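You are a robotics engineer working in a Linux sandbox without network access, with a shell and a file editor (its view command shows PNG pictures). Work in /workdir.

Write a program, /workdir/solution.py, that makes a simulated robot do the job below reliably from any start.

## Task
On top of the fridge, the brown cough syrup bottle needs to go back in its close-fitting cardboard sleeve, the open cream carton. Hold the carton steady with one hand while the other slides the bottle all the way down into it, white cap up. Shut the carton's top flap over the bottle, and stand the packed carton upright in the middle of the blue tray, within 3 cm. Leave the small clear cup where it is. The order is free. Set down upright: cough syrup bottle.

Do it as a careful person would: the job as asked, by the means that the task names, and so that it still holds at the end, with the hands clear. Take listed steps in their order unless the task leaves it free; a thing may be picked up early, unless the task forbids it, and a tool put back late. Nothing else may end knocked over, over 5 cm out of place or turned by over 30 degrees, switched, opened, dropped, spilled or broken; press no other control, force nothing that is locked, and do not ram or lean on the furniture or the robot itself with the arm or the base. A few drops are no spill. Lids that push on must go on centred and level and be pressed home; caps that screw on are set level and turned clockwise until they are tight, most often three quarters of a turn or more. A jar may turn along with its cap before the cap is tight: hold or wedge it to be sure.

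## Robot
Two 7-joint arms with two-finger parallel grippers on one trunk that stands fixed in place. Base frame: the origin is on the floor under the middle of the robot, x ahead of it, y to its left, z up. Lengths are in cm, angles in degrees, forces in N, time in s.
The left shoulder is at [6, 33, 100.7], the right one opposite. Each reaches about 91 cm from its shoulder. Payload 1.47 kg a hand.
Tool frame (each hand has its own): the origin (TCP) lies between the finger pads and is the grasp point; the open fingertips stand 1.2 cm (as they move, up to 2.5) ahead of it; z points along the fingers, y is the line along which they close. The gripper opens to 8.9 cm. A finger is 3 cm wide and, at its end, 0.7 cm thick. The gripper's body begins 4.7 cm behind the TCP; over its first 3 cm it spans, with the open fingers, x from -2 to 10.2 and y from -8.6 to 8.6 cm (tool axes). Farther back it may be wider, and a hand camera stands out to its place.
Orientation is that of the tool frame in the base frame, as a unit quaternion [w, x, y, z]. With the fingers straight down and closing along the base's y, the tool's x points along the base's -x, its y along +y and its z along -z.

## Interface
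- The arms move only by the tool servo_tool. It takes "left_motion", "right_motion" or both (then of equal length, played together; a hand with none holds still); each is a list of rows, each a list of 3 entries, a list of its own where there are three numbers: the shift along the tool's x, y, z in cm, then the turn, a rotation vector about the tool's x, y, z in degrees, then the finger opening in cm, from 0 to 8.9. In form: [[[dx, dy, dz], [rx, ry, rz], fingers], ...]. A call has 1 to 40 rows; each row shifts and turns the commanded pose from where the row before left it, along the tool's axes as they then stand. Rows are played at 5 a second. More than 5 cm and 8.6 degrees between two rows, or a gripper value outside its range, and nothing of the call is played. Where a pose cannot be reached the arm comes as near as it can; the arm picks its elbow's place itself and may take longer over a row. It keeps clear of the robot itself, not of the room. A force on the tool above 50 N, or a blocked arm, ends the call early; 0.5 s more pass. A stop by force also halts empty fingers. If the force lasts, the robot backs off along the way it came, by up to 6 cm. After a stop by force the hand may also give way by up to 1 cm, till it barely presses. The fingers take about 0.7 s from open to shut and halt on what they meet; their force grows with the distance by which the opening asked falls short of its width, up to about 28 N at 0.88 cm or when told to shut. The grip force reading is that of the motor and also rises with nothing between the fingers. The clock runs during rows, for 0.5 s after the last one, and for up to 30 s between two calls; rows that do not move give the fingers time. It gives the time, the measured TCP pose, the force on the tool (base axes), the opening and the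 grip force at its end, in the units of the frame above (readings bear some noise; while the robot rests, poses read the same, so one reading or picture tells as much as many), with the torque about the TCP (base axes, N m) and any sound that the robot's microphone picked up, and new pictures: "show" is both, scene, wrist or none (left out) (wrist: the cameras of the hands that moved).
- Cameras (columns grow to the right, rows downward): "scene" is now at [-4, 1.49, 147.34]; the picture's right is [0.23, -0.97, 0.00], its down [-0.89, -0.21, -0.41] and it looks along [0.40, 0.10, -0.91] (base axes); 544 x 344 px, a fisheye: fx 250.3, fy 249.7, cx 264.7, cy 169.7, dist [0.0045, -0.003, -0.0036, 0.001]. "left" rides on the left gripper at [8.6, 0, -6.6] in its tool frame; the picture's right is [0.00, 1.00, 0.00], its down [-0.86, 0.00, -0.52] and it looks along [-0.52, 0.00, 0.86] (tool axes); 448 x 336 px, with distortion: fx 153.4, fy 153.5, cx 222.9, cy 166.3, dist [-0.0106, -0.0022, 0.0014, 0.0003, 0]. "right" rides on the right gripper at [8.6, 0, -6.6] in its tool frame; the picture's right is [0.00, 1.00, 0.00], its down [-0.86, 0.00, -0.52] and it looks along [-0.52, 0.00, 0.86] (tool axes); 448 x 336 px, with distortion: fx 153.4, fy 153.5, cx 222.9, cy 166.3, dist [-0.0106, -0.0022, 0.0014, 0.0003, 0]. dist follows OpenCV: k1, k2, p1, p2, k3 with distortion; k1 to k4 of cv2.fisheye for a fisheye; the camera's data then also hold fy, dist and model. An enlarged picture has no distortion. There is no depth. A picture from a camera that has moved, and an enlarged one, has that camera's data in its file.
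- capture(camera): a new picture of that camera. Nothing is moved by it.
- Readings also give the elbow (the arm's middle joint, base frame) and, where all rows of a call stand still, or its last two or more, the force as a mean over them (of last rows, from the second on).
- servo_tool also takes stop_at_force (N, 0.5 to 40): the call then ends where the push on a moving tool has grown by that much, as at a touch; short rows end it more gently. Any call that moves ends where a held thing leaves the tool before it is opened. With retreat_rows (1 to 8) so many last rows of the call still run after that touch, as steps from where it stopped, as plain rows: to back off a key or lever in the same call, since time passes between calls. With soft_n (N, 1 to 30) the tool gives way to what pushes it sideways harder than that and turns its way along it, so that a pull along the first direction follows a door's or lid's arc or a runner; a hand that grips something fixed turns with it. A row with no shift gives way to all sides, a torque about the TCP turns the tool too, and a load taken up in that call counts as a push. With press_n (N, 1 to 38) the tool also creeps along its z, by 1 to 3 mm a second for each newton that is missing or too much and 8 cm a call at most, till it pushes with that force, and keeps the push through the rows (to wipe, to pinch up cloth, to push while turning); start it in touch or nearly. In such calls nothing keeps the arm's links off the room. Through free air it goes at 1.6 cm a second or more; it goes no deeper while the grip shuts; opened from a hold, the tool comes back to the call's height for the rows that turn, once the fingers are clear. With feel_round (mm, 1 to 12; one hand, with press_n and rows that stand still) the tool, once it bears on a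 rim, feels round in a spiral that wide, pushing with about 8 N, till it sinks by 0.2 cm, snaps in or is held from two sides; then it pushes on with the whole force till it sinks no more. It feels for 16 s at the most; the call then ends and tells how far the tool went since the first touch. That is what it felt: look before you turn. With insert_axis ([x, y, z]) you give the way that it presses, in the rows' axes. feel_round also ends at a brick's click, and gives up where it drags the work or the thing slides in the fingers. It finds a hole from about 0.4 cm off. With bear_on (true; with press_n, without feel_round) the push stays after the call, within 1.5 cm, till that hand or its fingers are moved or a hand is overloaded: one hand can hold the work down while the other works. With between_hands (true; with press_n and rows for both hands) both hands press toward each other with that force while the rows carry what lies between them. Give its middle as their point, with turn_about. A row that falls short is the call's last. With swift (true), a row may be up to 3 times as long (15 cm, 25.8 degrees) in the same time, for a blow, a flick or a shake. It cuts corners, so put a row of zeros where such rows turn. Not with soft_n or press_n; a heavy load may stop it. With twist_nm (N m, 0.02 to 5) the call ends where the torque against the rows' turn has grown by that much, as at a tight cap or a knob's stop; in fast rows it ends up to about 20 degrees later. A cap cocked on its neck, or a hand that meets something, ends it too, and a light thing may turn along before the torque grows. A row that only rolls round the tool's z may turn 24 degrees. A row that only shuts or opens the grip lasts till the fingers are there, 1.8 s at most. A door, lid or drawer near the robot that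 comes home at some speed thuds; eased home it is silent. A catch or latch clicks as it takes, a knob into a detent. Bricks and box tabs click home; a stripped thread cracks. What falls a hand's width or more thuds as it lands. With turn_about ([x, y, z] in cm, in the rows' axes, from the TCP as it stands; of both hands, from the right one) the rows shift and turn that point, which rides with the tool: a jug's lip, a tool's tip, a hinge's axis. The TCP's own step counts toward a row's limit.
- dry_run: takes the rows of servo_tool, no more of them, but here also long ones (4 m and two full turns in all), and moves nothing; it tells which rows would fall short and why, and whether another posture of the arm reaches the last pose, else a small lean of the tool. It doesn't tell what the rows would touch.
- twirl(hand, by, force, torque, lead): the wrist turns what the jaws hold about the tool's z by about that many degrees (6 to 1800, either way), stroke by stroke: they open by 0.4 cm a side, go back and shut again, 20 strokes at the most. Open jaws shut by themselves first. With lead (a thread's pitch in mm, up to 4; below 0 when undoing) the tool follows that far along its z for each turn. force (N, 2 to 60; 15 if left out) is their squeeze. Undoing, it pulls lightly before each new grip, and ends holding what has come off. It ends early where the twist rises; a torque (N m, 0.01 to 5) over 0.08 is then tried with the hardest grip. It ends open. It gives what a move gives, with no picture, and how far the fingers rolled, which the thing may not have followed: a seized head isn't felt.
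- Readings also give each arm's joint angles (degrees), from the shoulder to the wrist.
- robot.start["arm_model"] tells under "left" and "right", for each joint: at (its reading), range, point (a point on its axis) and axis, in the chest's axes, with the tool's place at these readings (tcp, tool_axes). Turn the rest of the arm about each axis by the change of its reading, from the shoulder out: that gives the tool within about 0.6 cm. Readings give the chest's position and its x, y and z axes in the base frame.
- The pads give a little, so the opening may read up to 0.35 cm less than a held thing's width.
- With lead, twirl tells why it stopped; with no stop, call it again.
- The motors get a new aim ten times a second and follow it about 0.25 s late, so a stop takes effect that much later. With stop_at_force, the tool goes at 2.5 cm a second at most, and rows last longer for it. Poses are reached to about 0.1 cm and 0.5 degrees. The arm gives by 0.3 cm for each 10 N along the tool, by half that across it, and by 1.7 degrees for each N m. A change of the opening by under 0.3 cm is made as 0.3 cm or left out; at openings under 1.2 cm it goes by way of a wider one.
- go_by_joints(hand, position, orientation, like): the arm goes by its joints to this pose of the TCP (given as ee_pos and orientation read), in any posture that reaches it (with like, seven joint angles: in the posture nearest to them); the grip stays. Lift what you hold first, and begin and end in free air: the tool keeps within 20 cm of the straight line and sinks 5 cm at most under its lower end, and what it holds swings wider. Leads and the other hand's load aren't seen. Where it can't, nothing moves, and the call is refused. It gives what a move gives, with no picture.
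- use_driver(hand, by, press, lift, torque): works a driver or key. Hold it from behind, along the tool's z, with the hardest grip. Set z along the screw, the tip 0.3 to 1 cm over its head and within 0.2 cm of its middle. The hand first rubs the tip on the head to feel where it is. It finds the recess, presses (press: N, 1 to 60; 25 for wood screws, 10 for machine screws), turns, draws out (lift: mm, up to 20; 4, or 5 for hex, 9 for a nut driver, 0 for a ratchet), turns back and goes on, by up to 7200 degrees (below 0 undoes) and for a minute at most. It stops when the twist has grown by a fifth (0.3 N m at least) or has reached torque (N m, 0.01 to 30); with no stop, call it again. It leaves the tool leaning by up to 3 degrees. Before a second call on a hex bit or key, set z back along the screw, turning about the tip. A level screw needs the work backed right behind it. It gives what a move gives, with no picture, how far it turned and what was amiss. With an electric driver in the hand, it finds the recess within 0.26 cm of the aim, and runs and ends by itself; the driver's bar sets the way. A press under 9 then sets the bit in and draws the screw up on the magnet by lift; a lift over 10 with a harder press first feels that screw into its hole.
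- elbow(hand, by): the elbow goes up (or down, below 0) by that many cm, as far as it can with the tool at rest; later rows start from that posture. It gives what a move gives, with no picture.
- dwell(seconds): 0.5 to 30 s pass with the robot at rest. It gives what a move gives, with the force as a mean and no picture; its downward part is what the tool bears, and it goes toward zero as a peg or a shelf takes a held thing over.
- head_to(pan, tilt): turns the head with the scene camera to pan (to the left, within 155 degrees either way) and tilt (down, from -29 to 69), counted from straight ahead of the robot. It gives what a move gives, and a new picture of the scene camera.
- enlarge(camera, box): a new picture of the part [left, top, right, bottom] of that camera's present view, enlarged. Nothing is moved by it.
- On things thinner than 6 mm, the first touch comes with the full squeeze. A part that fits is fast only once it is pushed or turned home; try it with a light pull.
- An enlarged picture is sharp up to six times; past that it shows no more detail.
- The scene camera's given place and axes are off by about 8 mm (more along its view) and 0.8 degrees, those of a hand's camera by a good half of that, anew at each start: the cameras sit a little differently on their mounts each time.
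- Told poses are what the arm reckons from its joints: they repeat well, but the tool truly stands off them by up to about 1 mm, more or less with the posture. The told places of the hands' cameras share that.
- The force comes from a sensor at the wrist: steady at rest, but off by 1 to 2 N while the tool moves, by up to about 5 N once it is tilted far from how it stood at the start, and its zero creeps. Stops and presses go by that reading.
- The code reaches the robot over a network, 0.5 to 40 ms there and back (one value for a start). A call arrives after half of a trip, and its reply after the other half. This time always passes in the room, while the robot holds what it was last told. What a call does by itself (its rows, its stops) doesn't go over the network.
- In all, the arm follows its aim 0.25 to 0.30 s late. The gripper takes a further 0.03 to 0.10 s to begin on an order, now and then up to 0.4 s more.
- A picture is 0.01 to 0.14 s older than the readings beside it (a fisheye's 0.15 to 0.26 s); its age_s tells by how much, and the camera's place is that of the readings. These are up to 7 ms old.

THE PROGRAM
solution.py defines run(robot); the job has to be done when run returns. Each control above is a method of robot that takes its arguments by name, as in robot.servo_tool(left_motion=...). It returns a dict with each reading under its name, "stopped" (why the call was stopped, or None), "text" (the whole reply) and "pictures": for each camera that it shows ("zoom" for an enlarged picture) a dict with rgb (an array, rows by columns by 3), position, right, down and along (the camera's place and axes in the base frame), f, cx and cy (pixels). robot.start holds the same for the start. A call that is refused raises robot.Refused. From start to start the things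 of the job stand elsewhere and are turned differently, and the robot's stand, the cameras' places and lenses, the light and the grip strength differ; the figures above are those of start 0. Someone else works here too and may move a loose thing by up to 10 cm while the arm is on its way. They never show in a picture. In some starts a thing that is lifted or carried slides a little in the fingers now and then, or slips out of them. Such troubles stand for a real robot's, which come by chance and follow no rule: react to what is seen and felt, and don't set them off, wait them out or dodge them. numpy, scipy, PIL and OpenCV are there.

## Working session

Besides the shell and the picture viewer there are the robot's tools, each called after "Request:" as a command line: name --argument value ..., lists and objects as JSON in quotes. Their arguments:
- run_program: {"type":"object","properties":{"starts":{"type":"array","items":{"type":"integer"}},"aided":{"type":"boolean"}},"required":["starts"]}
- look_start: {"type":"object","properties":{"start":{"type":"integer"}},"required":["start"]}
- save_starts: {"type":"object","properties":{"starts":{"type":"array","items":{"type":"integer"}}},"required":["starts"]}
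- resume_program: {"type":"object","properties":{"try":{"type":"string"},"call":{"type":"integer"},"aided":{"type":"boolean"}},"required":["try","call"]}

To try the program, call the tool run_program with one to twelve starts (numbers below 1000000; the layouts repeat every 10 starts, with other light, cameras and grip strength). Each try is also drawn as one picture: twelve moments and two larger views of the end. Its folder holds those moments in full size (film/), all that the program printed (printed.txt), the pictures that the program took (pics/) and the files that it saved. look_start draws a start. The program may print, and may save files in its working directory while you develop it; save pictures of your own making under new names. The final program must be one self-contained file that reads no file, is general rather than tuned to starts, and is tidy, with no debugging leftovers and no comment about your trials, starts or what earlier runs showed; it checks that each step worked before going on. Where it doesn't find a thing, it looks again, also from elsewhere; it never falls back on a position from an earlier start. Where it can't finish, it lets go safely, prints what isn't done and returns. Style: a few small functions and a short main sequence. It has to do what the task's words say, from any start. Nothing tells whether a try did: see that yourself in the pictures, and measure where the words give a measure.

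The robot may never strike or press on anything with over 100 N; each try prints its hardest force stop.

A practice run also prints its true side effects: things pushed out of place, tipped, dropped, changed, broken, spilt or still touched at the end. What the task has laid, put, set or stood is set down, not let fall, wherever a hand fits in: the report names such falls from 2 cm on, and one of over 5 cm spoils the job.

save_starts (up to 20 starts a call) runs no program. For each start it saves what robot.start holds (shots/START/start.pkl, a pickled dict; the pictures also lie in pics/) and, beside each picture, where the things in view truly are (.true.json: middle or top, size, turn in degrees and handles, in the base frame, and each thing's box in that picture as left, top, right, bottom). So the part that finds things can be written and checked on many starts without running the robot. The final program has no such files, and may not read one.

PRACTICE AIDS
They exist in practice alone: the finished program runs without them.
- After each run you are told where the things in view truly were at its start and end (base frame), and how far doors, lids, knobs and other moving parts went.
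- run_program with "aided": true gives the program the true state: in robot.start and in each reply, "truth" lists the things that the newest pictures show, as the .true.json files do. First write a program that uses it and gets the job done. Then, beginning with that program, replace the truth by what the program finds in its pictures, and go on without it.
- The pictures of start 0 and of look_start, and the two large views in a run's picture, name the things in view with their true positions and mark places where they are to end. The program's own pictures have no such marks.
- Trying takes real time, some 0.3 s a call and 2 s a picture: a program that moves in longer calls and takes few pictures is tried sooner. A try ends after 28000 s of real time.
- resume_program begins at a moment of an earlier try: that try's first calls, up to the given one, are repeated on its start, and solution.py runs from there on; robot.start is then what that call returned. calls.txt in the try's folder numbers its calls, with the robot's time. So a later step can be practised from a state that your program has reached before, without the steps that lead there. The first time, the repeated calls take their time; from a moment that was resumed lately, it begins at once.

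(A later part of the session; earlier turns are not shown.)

View /workdir/pics/m.png

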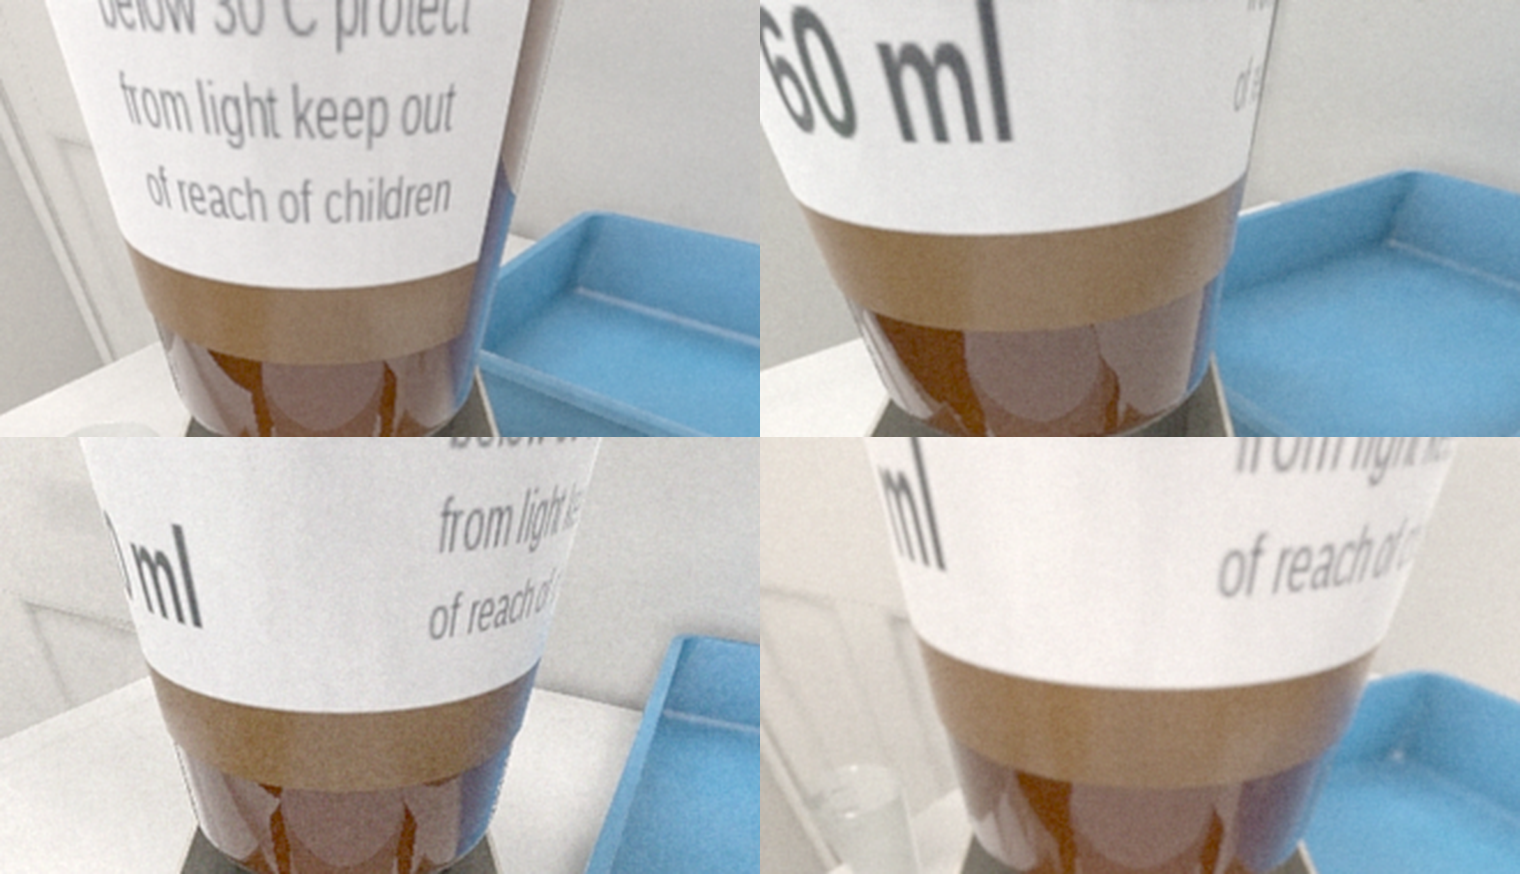

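```bash
cd /workdir/dev; ls -la; cat build.sh; cat p0_head.py p1_arm.py
```

```text
total 164
drwxr-xr-x 2 agent agent  4096 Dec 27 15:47 .
drwxr-xr-x 7 agent agent  4096 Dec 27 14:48 ..
-rwxr-xr-x 1 agent agent   202 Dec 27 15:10 build.sh
-rw-r--r-- 1 agent agent  1419 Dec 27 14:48 e1.py
-rw-r--r-- 1 agent agent  1902 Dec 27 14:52 e2.py
-rw-r--r-- 1 agent agent  1860 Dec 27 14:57 e3.py
-rw-r--r-- 1 agent agent  1191 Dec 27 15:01 e4.py
-rw-r--r-- 1 agent agent   595 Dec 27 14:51 k1.py
-rw-r--r-- 1 agent agent   413 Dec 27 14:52 k2.py
-rw-r--r-- 1 agent agent  1266 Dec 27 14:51 kin.py
-rwxr-xr-x 1 agent agent   236 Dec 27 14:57 lg.sh
-rw-r--r-- 1 agent agent  3814 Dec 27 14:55 lib0.py
-rw-r--r-- 1 agent agent   608 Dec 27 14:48 mont.py
-rw-r--r-- 1 agent agent  2834 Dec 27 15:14 offline.py
-rw-r--r-- 1 agent agent  2446 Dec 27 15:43 p0_head.py
-rw-r--r-- 1 agent agent  3742 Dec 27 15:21 p1_arm.py
-rw-r--r-- 1 agent agent  8275 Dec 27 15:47 p2a_match.py
-rw-r--r-- 1 agent agent 11007 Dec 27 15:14 p3_plan.py
-rw-r--r-- 1 agent agent  7020 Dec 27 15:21 p4_job.py
-rw-r--r-- 1 agent agent   838 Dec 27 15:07 rect.py
-rw-r--r-- 1 agent agent  1238 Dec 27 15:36 rect2.py
-rw-r--r-- 1 agent agent  2176 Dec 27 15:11 shim_log.py
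-rw-r--r-- 1 agent agent  3564 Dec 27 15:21 shim_truth.py
-rw-r--r-- 1 agent agent   612 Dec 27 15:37 t1.py
-rw-r--r-- 1 agent agent   329 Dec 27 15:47 t10.py
-rw-r--r-- 1 agent agent  1436 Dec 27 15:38 t2.py
-rw-r--r-- 1 agent agent  1517 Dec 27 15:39 t3.py
-rw-r--r-- 1 agent agent   395 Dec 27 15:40 t4.py
-rw-r--r-- 1 agent agent  1811 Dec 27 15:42 t5.py
-rw-r--r-- 1 agent agent  1828 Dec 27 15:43 t6.py
-rw-r--r-- 1 agent agent  1455 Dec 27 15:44 t7.py
-rw-r--r-- 1 agent agent  1518 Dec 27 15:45 t8.py
-rw-r--r-- 1 agent agent  1498 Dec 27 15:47 t9.py
-rw-r--r-- 1 agent agent   670 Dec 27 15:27 view.py
-rw-r--r-- 1 agent agent  1568 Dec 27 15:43 vt.py
#!/bin/bash
cd /workdir/dev; cat p0_head.py p1_arm.py $( [ -f p2_see.py ] && echo p2_see.py) p3_plan.py p4_job.py "$@" > ../solution.py; python3 -c "import ast;ast.parse(open('../solution.py').read())"
"""Pack the cough syrup bottle into its carton, shut the flap and stand the carton in the tray.

Each round looks at the fridge top and does the one step that is due, so a thing that has been
moved or has slipped is simply dealt with in the next round.
A hand's pose is [x, y, z, heading, lean]; its jaws always close along a level line.
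"""
from collections import namedtuple
from functools import lru_cache
from itertools import product

import cv2
import numpy as np
from scipy.spatial.transform import Rotation

TOP = 85.0                  # height of the fridge top
FRIDGE = (26.5, 27.4)       # half its depth and width
HALF, RIM = 2.35, 10.7      # carton: half its width, its height
RADIUS, TALL = 1.9, 9.9     # bottle: radius, height with the cap
TIP = 2.45                  # nearly shut fingertips stand this far ahead of the TCP
SAFE = TOP + 22             # empty hands travel at this height
WIDE = 7.6                  # finger opening on the way to a thing
UP = np.array([0., 0., 1.])

# kind is "bottle", "open" or "shut" (the carton), "tray", "cup" or "fridge". p is the middle of
# its foot, R its axes: z to its top, x to the carton's hinge.
Thing = namedtuple("Thing", "kind p R")


class Trouble(Exception):
    """A step did not work, so the hands let go and the robot looks again."""


def unit(heading):
    a = np.radians(heading)
    return np.stack([np.cos(a), np.sin(a), 0 * a], -1)


def bearing(v):
    return np.degrees(np.arctan2(v[..., 1], v[..., 0]))


def wrap(angle, middle=0.):
    return middle + (angle - middle + 180) % 360 - 180


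def turned(axes, *angles):
    """Rotation matrices from Euler angles, which may be arrays."""
    angles = np.stack(np.broadcast_arrays(*angles), -1)
    matrices = Rotation.from_euler(axes, angles.reshape(-1, len(axes)), degrees=True).as_matrix()
    return matrices.reshape(angles.shape[:-1] + (3, 3))


def frame(pose):
    """Tool axes of a pose: the camera is on the heading's side, and lean swings the fingers that way."""
    return turned("ZYX", pose[..., 3], -pose[..., 4], 180)


def shifted(pose, by):
    return np.concatenate([pose[..., :3] + by, pose[..., 3:]], -1)


def backed(pose, distance):
    return shifted(pose, -distance * frame(pose)[..., 2])


def raised(pose, height=SAFE):
    return shifted(pose, max(0., height - pose[2]) * UP)


def standing(thing):
    return thing.R[2, 2] > 0.7


def middle(thing):
    return thing.p + 5 * thing.R[:, 2]


# ---------------------------------------------------------------- arms

class Arm:
    """One arm. Rows start from the commanded pose, so that pose is kept here."""

    def __init__(self, robot, side):
        self.robot, self.side, self.reply = robot, side, robot.start
        self.sign = 1 if side == "left" else -1
        self.shoulder = np.array(robot.start["chest position"]) + [6, 33 * self.sign, 0]
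        self.rest = np.array([35, 42 * self.sign, TOP + 32, 0, 0.])
        self.fingers, self.loaded = 8.9, False
        self.pose = np.array([0, 0, 0, -150. * self.sign, 0])
        self.pose = self.measured()

    def read(self, name):
        return np.array(self.reply[f"{self.side}_{name}"])

    def measured(self):
        R = Rotation.from_quat(np.roll(self.read("orientation"), -1)).as_matrix()
        heading = wrap(bearing(R[:, 1]) + 90, self.pose[3])
        return np.r_[self.read("ee_pos"), heading, np.degrees(np.arctan2(R[2, 0], -R[2, 2]))]

    def rows(self, poses, step, turn):
        rows, last = [], self.pose
        for pose in poses:
            count = max(np.linalg.norm((pose - last)[:3]) / step, np.linalg.norm((pose - last)[3:]) / turn)
            path = np.linspace(last, pose, int(count) + 2)
            for a, b in zip(path, path[1:]):
                spin = Rotation.from_matrix(frame(a).T @ frame(b)).as_rotvec(degrees=True)
                rows.append([(frame(a).T @ (b - a)[:3]).tolist(), spin.tolist(), self.fingers])
            last = pose
        return rows

    def can(self, *poses):
        reply = self.robot.dry_run(**{f"{self.side}_motion": self.rows(poses, 25, 40)})
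        return f"{self.side} hand would fall short" not in reply

    def go(self, *poses, step=4., touch=None):
        """Move through the poses. With touch (N) stop at such a force, and tell whether it came."""
        rows = self.rows(poses, step, 8)
        for i in range(0, len(rows), 40):
            guard = {"stop_at_force": touch} if touch else {}
            self.reply = self.robot.servo_tool(**{f"{self.side}_motion": rows[i:i + 40]}, **guard)
            stopped = self.reply["stopped"] or ""
            if stopped or "out of reach" in self.reply["text"]:
                self.pose = self.measured()
                if touch and "as much as was asked" in stopped:
                    return True
                raise Trouble(stopped or f"the {self.side} hand fell short")
        self.pose = poses[-1]
        return False

    def grip(self, opening):
        self.fingers = opening
        self.go(*[self.pose] * 3)

    def holds(self, width):
        return abs(self.read("grip_width") - width) < 0.4 and self.read("grip_force") > 3

    def set_down(self, height):
        """Lower the load till it stands, which should be with the hand at that height."""
        goal = shifted(self.pose, (height - 1.5 - self.pose[2]) * UP)
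        for force in (3.5, 4.5, 6):
            if not self.go(goal, step=0.4, touch=force):
                raise Trouble("nothing to stand the load on")
            if self.pose[2] < height + 0.6:
                break

    def release(self, opening=WIDE):
        self.grip(opening)
        self.loaded = False
        self.go(backed(self.pose, 7), step=2)

    def park(self):
        """Go beside the fridge, out of the head camera's view, with the elbow up."""
        if np.allclose(self.pose, self.rest):
            return
        aside = np.r_[self.rest[:3], self.pose[3], 0]
        self.go(raised(self.pose), aside)
        self.reply = self.robot.go_by_joints(hand=self.side, position=self.rest[:3].tolist(),
                                             orientation=[0, 1, 0, 0], like=[-17, -35, 0, 107, 0, 108, -17])
        self.pose = self.rest
```

```bash
cd /workdir/dev; cat p2a_match.py; cat p3_plan.py
```

```text
# ---------------------------------------------------------------- seeing

# Colours as (lightness, yellowness): logarithms against the white of the fridge top.
WHITE, BLUE, BLACK, GREY = (0, 0), (-0.55, -0.8), (-1.5, 0), (-0.2, 0)
CREAM, HONEY, BROWN, SHADE = (-0.1, 0.1), (-0.45, 0.6), (-0.9, 0.35), (-0.8, 0.1)


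def ring(count, radius, start=0.):
    return radius * unit(start + np.arange(count) * 360 / count)


def lathe(outline, profile):
    """Coloured quads that wrap an outline, given as rows of (scale, height, colour up to there)."""
    rings = [outline * scale + height * UP for scale, height, _ in profile]
    return [([a[i - 1], a[i], b[i], b[i - 1]], row[2])
            for a, b, row in zip(rings, rings[1:], profile[1:]) for i in range(len(outline))]


def panel(a, b, colour):
    """A quad across the carton's width between two points (x, z)."""
    return [([(x, s * HALF, z) for (x, z), s in ((a, -1), (a, 1), (b, 1), (b, -1))], colour)]


def carton_quads(opening):
    """The carton with its flap open by that angle."""
    front = -HALF - 0.01
    quads = lathe(ring(4, HALF * 2 ** 0.5, 45), [(0, 0, None), (1, 0, CREAM), (1, RIM - 0.62, CREAM), (1, RIM, BROWN),
                                                 (0.98, RIM, SHADE), (0.98, 0.3, SHADE), (0, 0.3, SHADE)])
    quads += panel((front, RIM - 1.17), (front, RIM), BROWN)
    for cell in np.vstack([ring(6, 1.6), [0, 0, 0]]):
        corners = np.roll(cell + ring(6, 0.83, 30), 1, 1) + [front, 0, 6.62]
        quads += [(corners[:4], HONEY), (corners[[3, 4, 5, 0]], HONEY)]
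    hinge, along = np.array([HALF, RIM + 0.05]), unit(180 - opening)[:2]
    outward, tip = np.array([along[1], -along[0]]), hinge + 2 * HALF * along
    quads += panel(hinge, tip, CREAM) + panel(tip - 0.1 * along, tip - 0.1 * along - 1.2 * outward, CREAM)
    return quads + panel(*[hinge + 0.01 * outward + (HALF + s) * along for s in (-0.67, 0.67)], BROWN)


def slab_outline(x, y, corner):
    return np.vstack([(x - corner, y - corner, 0) * np.sign(unit(a)) + corner * unit(a + np.array([-45, 0, 45]))
                      for a in (45, 135, 225, 315)])


MODELS = {
    "open": carton_quads(125),
    "shut": carton_quads(0),
    "bottle": lathe(ring(24, 1), [(0, 0, None), (1.7, 0, BROWN), (RADIUS, 0.3, BROWN), (RADIUS, 1.8, BROWN),
                                  (RADIUS, 5.5, GREY), (RADIUS, 6.4, BROWN), (0.9, 7.8, BROWN), (1.42, 7.8, GREY),
                                  (1.45, TALL, GREY), (0, TALL, GREY)]),
    "cup": lathe(ring(16, 1), [(1.55, 0, None), (2.05, 4.2, GREY), (0, 4.2, GREY)]),
    "tray": lathe(slab_outline(9.5, 15, 1), [(0.94, 0, None), (1, 4.4, BLUE), (1, 5, BLUE), (0, 5, BLUE)]),
    "fridge": [(slab_outline(*FRIDGE, 0)[::3], WHITE), (slab_outline(2.4, 27, 0)[::3] - [FRIDGE[0] + 3.9, 0, 0], WHITE)],
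    "fingers": [(np.add(quad, [0, y, 0]), BLACK) for y in (-4.24, 4.24)
                for quad, _ in lathe(slab_outline(1.42, 0.38, 0)[::3], [(1, -1.5, None), (1, 1.54, BLACK), (0, 1.54, BLACK)])],
}


def first_hit(quads, rays):
    """For rays from the origin: the nearest quad, or -1, and its depth in ray lengths."""
    sides = np.cross(quads, np.roll(quads, 1, 1)).swapaxes(0, 1) @ rays.T
    normals = np.cross(quads[:, 2] - quads[:, 0], quads[:, 3] - quads[:, 1])
    depth = np.sum(normals * quads[:, 0], 1)[:, None] / (normals @ rays.T + 1e-12)
    depth[((sides.min(0) < -1e-9) & (sides.max(0) > 1e-9)) | (depth <= 0)] = np.inf
    return np.where(np.isfinite(depth.min(0)), depth.argmin(0), -1), depth.min(0)


def contours(kind, eye, spacing):
    """The model's edges that show from the eye: points, sideways offsets and the colour steps across them."""
    quads, colours = (np.array(column, float) for column in zip(*MODELS[kind]))
    starts, runs = quads.reshape(-1, 3), (np.roll(quads, 1, 1) - quads).reshape(-1, 3)
    ends = np.cumsum(np.linalg.norm(runs, axis=1))
    marks = np.arange(spacing / 2, ends[-1], spacing)
    side = np.searchsorted(ends, marks)
    runs, own = runs[side], side // 4
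    points = starts[side] + runs * (1 - (ends[side] - marks) / np.linalg.norm(runs, axis=1))[:, None]
    inward = np.cross(points - eye, runs)
    inward *= (0.02 * np.sign(np.sum(inward * (quads[own].mean(1) - points), 1)) / np.linalg.norm(inward, axis=1))[:, None]
    (inner, near), (outer, far) = (first_hit(quads - eye, points + s * inward - eye) for s in (1, -1))
    steps = colours[inner][:, None] - np.where(outer[:, None, None] < 0, [WHITE, BLUE, BLACK], colours[outer][:, None])
    shows = ((1 - np.maximum(near, far)) * np.linalg.norm(points - eye, axis=1) < 0.2) & (inner >= 0) & steps.any((1, 2))
    steps /= np.linalg.norm(steps, axis=-1, keepdims=True) + 1e-9
    return points[shows], inward[shows], steps[shows]


class View:
    """A picture without distortion, which rates how well a model's edges lie on its own."""

    def __init__(self, picture, bias=0.):
        self.eye, self.f = picture["position"] + bias, picture["f"]
        self.axes = np.array([picture["right"], picture["down"], picture["along"]])
        self.centre = np.array([picture["cx"], picture["cy"]])
        red, green, blue = np.log(picture["rgb"] + 25.).transpose(2, 0, 1)
        self.colours = np.dstack([(red + green + blue) / 3, (red + green) / 2 - blue]).astype("f4")
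        self.edges = lru_cache(None)(self.edges)

    def edges(self, sigma):
        """Colour gradients at a blur of sigma pixels, saturating with their strength."""
        smooth = cv2.GaussianBlur(self.colours, None, sigma)
        slope = np.dstack(np.gradient(smooth, axis=(1, 0))) * 2.5 * sigma
        size = np.linalg.norm(slope, axis=2, keepdims=True) + 1e-6
        return slope / size * np.cbrt(size / (size + 0.12))

    def project(self, points):
        local = (points - self.eye) @ self.axes.T
        return self.centre + self.f * local[..., :2] / np.maximum(local[..., 2:], 0.5)

    def rate(self, thing, p, R, blur):
        """Scores up to 1 for poses near the thing's, allowing for edges that are off by about blur."""
        points, inward, steps = contours(thing.kind, (self.eye - thing.p) @ thing.R, np.clip(1.5 * blur, 0.4, 9))
        here = self.project(placed(points, thing.p, thing.R))
        across = self.project(placed(points + inward, thing.p, thing.R)) - here
        across /= np.linalg.norm(across, axis=1, keepdims=True) + 1e-9
        wanted = (across[:, None, :, None] * steps[:, :, None, :]).reshape(-1, 3, 4)
        sigma = max(1, round(blur * self.f / np.linalg.norm(middle(thing) - self.eye)))
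        at = self.project(placed(points, p, R)).astype("f4")
        found = cv2.remap(self.edges(sigma), at, None, cv2.INTER_LINEAR)
        inside = ((here > 0) & (here < self.colours.shape[1::-1])).all(1)
        agree = (wanted.astype("f4") @ found.transpose(1, 2, 0)).max(1)
        return (agree * agree * agree)[inside].sum(0) / max(inside.sum(), 0.3 * len(points))

    def search(self, guesses, reach, blur, count=3):
        """The best few places within reach of the guesses."""
        shifts, best = lattice((-reach, reach), (-reach, reach), (0, 0), step=1.5 * blur), []
        for guess in guesses:
            scores = self.rate(guess, guess.p + shifts, guess.R, blur)
            best.append((scores.max(), guess._replace(p=guess.p + shifts[scores.argmax()])))
        return [thing for _, thing in sorted(best, key=lambda pair: -pair[0])[:count]]

    def refine(self, thing, spread, blurs, axes=np.eye(3)):
        """Climb to the best pose. spread holds the doubt in shift (cm) and turn (degrees) along the axes."""
        rng, cover = np.random.default_rng(0), np.diag(np.square(spread))
        for blur in np.repeat(blurs, 3):
            tries = rng.multivariate_normal(np.zeros(6), cover, 300) * np.r_[0, np.ones(299)][:, None]
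            R = Rotation.from_rotvec(tries[:, 3:] @ axes.T, degrees=True).as_matrix() @ thing.R
            p = middle(thing) + tries[:, :3] @ axes.T - 5 * R[:, :, 2]
            scores = self.rate(thing, p, R, blur)
            elite = np.argsort(-scores)[:25]
            cover = 0.85 * np.cov(tries[elite].T) * 1.5 + 0.15 * cover
            thing = Thing(thing.kind, p[elite].mean(0), Rotation.from_matrix(R[elite]).mean().as_matrix())
        return scores.max(), thing


# ---------------------------------------------------------------- planning

# Solid parts as boxes, (middle, half sizes) in the thing's own axes.
BODY = ((0, 0, RIM / 2), (HALF, HALF, RIM / 2))
BOXES = {
    "shut": [BODY],
    "open": [BODY, ((3.1, 0, 11.7), (0.7, HALF, 1)), ((4.4, 0, 14), (0.7, HALF, 1.3))],
    "bottle": [((0, 0, TALL / 2), (RADIUS, RADIUS, TALL / 2))],
    "cup": [((0, 0, 2.1), (2.4, 2.4, 2.4))],
    "tray": [((s * 9, 0, 2.5), (0.7, 15, 2.7)) for s in (-1, 1)]
    + [((0, s * 14.5, 2.5), (9.5, 0.7, 2.7)) for s in (-1, 1)],
    "fridge": [((FRIDGE[0] + 22, 0, 0), (20, 90, 90)), ((0, -FRIDGE[1] - 32, 0), (36, 30, 5))],  # wall, counter
}
# A hand as slabs of points: ranges along its x, y (mirrored) and z.
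SLABS = [((-1.5, 1.5), (3.8, 4.6), (-1, 2)), ((-1.6, 1.6), (3.8, 6), (-3.5, -2)), ((-1.9, 1.9), (0, 8), (-8, -4.7)),
         ((-3.6, 3.6), (0, 5), (-15, -10)), ((7, 10.2), (0, 1.7), (-9, -5.3)), ((-4.5, 4.5), (0, 4.5), (-29, -18))]
GRIP_HEIGHTS = {"bottle": (6,), "shut": (8.1,), "open": (9.6, 11.1, 7.6, 6)}


def lattice(*ranges, step=2.):
    ticks = [np.linspace(a, b, int(np.ceil((b - a) / step)) + 1) for a, b in ranges]
    return np.array(list(product(*ticks)))


HAND = np.vstack([lattice(*slab, step=3) * [1, s, 1] for slab in SLABS for s in (-1, 1)])


def clearance(points, things):
    """For each set of points, its least distance from the things."""
    least = np.full(points.shape[:-2], 9.)
    for thing in things:
        local = (points - thing.p) @ thing.R
        for centre, half in BOXES[thing.kind]:
            gap = np.linalg.norm(np.maximum(np.abs(local - centre) - half, 0), axis=-1)
            least = np.minimum(least, gap.min(-1))
    return least


def placed(points, p, R):
    return p[..., None, :] + points @ np.swapaxes(R, -1, -2)


def hand_room(poses, things):
    """How far the hand stays from the things at these poses and on its way in."""
    return np.minimum(*[clearance(placed(HAND, p[..., :3], frame(p)), things) for p in (poses, backed(poses, 4))])


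def hull(kind):
    return np.vstack([lattice(*[(c - h, c + h) for c, h in zip(*box)], step=2.8) for box in BOXES[kind]])


def facing(arm, poses):
    """The poses with their headings counted within the range of the arm's last joint."""
    poses = np.array(poses, float)
    poses[..., 3] = wrap(poses[..., 3], bearing(poses[..., :3] - arm.shoulder))
    return poses


def strain(arm, poses):
    """How awkward the poses are for the arm; 100 or more is out of its reach."""
    z = frame(poses)[..., 2]
    flange = poses[..., :3] - 24.7 * z - arm.shoulder
    along = np.sum(flange * z, -1)
    wrist = np.hypot(along, np.linalg.norm(flange - along[..., None] * z, axis=-1) - 7.6)
    twist = np.abs(wrap(poses[..., 3] - bearing(poses[..., :3] - arm.shoulder)))
    askew = np.abs(poses[..., 4]) * np.sin(np.radians(np.minimum(np.where(poses[..., 4] < 0, 180 - twist, twist), 90)))
    return (twist / 90 + askew / 12 + np.maximum(wrist - 56, 0) / 2 + np.maximum(30 - wrist, 0) / 2
            + 100 * ((wrist > 63) | (twist > 165)))


def inset(fridge, points):
    """How far the points lie inside the fridge top's edges."""
    return (FRIDGE - np.abs((points - fridge.p) @ fridge.R)[..., :2]).min(-1)


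def free_spots(scene):
    """Points of the fridge top that lie neither near its edges nor in the tray."""
    fridge, tray = scene["fridge"], scene["tray"]
    spots = fridge.p + lattice((6 - FRIDGE[0], 6), (6 - FRIDGE[1], FRIDGE[1] - 6), (0, 0), step=2.5) @ fridge.R.T
    return spots[(np.abs((spots - tray.p) @ tray.R)[:, :2] - [9.5, 15]).max(1) > 3.5]


def holding_pose(p, heading):
    """From the carton's front, low and almost level, which leaves its top free for the other hand."""
    tcp = p - 1.8 * unit(heading) + 4 * UP
    return np.concatenate([tcp, np.stack([heading, 70 + 0 * heading], -1)], -1)


def above(p, height, heading):
    """The upright pose whose fingertips are at that height over the point."""
    return np.concatenate([p + (height + TIP) * UP, np.stack(np.broadcast_arrays(heading + 0 * p[..., 0], 0), -1)], -1)


def within_reach(filler, carton_p, heading, bottle_p, margin=0.):
    """Whether the filling hand can take a bottle there without meeting the holding arm or the carton."""
    away = bottle_p - carton_p
    beside = filler.sign * np.sum(away * unit(heading + 90), -1) - margin
    ahead = np.sum(away * unit(heading), -1)
    outward = bearing(bottle_p - filler.shoulder)
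    return ((beside > 12.5 - np.clip(ahead, 0, 12)) & (np.linalg.norm(away, axis=-1) > 12 + margin)
            & (strain(filler, above(bottle_p + margin * unit(outward), 21, outward)) < 100))


def waiting_spots(scene):
    """Where the bottle may be stood: free of the cup, too."""
    spots = free_spots(scene)
    return spots[clearance(spots[:, None], [scene["cup"]]) > 4.5] if "cup" in scene else spots


def station_cost(holder, filler, scene, p, heading, slack=0.):
    """How well the carton can be held and filled there; 100 or more is not at all."""
    fixed = [thing for name, thing in scene.items() if name not in ("carton", "bottle")]
    hold, edge, away = holding_pose(p, heading), inset(scene["fridge"], p), p - holder.shoulder
    room = np.minimum(hand_room(hold, fixed), clearance(placed(hull("open"), p, turned("Z", heading)), fixed))
    reach = strain(filler, above(p, 22.5 - 2 * slack, heading)) + strain(filler, above(p + (10 - 2 * slack) * unit(heading), 17, heading))
    cramped = (np.linalg.norm(away[..., :2], axis=-1) < 52 - 3 * slack) | (np.abs(wrap(heading - bearing(away))) > 38)
    ready = within_reach(filler, p, heading, scene["bottle"].p, 1.5 - 1.5 * slack)
    choice = within_reach(filler, p[..., None, :], heading[..., None], waiting_spots(scene), 3.5 - 1.5 * slack).sum(-1)
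    return (strain(holder, hold) + reach / 1.9 + 100 * (reach > 99) + np.maximum(4 - room, 0) * 2 + np.maximum(11 - edge, 0) / 2
            + ~ready * (4 + 100 * (choice < 3)) + 3 * (holder.sign > 0)
            + 100 * (cramped | (room < 2.4 - 1.2 * slack) | (edge < 3.5)))


def stations(arms, scene):
    """All the ways the carton might stand for filling: places, their costs and the hinge's headings."""
    p, found = np.repeat(free_spots(scene), 5, 0), []
    for holder, filler in (arms, arms[::-1]):
        heading = bearing(p - holder.shoulder) + np.resize([-30, -15, 0, 15, 30], len(p))
        cost = station_cost(holder, filler, scene, p, heading)
        found.append((p[cost < 100], cost[cost < 100], heading[cost < 100]))
    return [np.concatenate(column) for column in zip(*found)]


def roles(arms, scene):
    """The holding and the filling arm, if the carton can be filled as it stands."""
    carton = scene["carton"]
    for holder, filler in (arms, arms[::-1]):
        if standing(carton) and station_cost(holder, filler, scene, carton.p, bearing(carton.R[:, 0]), 1) < 100:
            return holder, filler
    return None, None


def grips(thing, stand_up):
    """Poses that take the thing, each with the lean at which it is put down again and a cost."""
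    axis = thing.R[:, 2]
    if standing(thing):
        headings = bearing(thing.R[:, 0]) + np.arange(0, 360, 30 if thing.kind == "bottle" else 90)
        options = [(height, heading, lean, lean, rank + abs(lean - 20 * (thing.kind != "open")) / 25)
                   for rank, height in enumerate(GRIP_HEIGHTS[thing.kind]) for heading in headings for lean in (0, 20, 35, 50, 65)]
    elif stand_up:
        options = [(6, bearing(-axis), 40, -50, 1), (6, bearing(-axis), 50, -40, 1), (6, bearing(axis), -30, 60, 0)]
    else:
        options = [(5, bearing(s * axis), lean, lean, lean / 25) for s in (-1, 1) for lean in (0, 20, 35, 50)]
    for height, heading, lean, final, cost in options:
        pose = np.r_[thing.p + height * axis, heading, lean]
        lowest = placed(HAND + [0, 0, 0.4], pose[:3], frame(pose))[:, 2].min()
        pose = shifted(pose, max(0., TOP + 0.9 - lowest) * UP)
        if hand_room(pose, [thing]) > 0.55:
            yield pose, final, cost


def in_hand(thing, pose):
    return Thing(thing.kind, (thing.p - pose[:3]) @ frame(pose), frame(pose).T @ thing.R)


def drops(arm, load, lean, spots, headings):
    """Hand poses that put the load on the spots, with its x axis along the headings if they are given."""
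    level = frame(np.array([0, 0, 0, 0, lean]))
    if headings is None:
        turns = np.array([-50, -25, 0, 25, 50]) + 180 * (lean < 0)
        headings = (bearing(spots - arm.shoulder)[:, None] + turns).ravel()
        spots = np.repeat(spots, len(turns), 0)
    else:
        headings = headings - bearing(level @ load.R[:, 0])
    poses = np.c_[spots, headings, np.full(len(spots), lean)]
    poses[:, :2] -= (frame(poses) @ middle(load))[:, :2]
    poses[:, 2] -= (placed(hull(load.kind), load.p, load.R) @ level[2]).min()
    return facing(arm, poses)


def lift_for(load, start, end, things):
    """The least lift with which hand and load clear everything on the straight way."""
    points = np.vstack([HAND, placed(hull(load.kind), load.p, load.R)])
    for lift in (2.5, 7.5, 13, 18):
        path = shifted(np.linspace(start, end, 25), lift * UP)
        cloud = placed(points, path[:, :3], frame(path))
        near = np.minimum(clearance(cloud[[0, -1]], things).min(), 2.2)
        if clearance(cloud, things).min() >= near and cloud[..., 2].min() > TOP + 1.5:
            break
    return lift


def plan_move(arms, scene, name, spots, costs, headings=None, stand_up=True):
    """The best way to take a thing to one of the spots: (arm, grip pose, end pose, lift), or None."""
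    thing, others = scene[name], [t for key, t in scene.items() if key != name]
    plans = []
    if len(spots) == 0:
        return None
    for arm, (grip, lean, cost) in product(arms, list(grips(thing, stand_up))):
        grip, room = facing(arm, grip), hand_room(grip, others)
        cost += max(strain(arm, grip), strain(arm, backed(grip, 8))) + max(3 - room, 0) * 2
        if cost > 99 or room < 0.6:
            continue
        load = in_hand(thing, grip)
        ends = drops(arm, load, lean, spots, headings)
        total = cost + np.repeat(costs, len(ends) // len(spots)) + strain(arm, shifted(ends, 5 * UP))
        order = np.argsort(total)[:150]
        ends, total = ends[order], total[order]
        cloud = placed(placed(hull(thing.kind), load.p, load.R), ends[:, :3], frame(ends))
        room = np.minimum(hand_room(ends, others), clearance(cloud, others))
        total += np.maximum(4 - room, 0) * 2 + 100 * (room < 1.3)
        plans += [(total[i], arm, grip, ends[i]) for i in np.argsort(total)[:2] if total[i] < 100]
    for _, arm, grip, end in sorted(plans, key=lambda plan: plan[0])[:14]:
        lift, hover = lift_for(in_hand(thing, grip), grip, end, others), backed(grip, 8)
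        if arm.can(raised(hover), hover, grip, shifted(grip, lift * UP), shifted(end, lift * UP), end, backed(end, 7)):
            return arm, grip, end, lift
    return None
```

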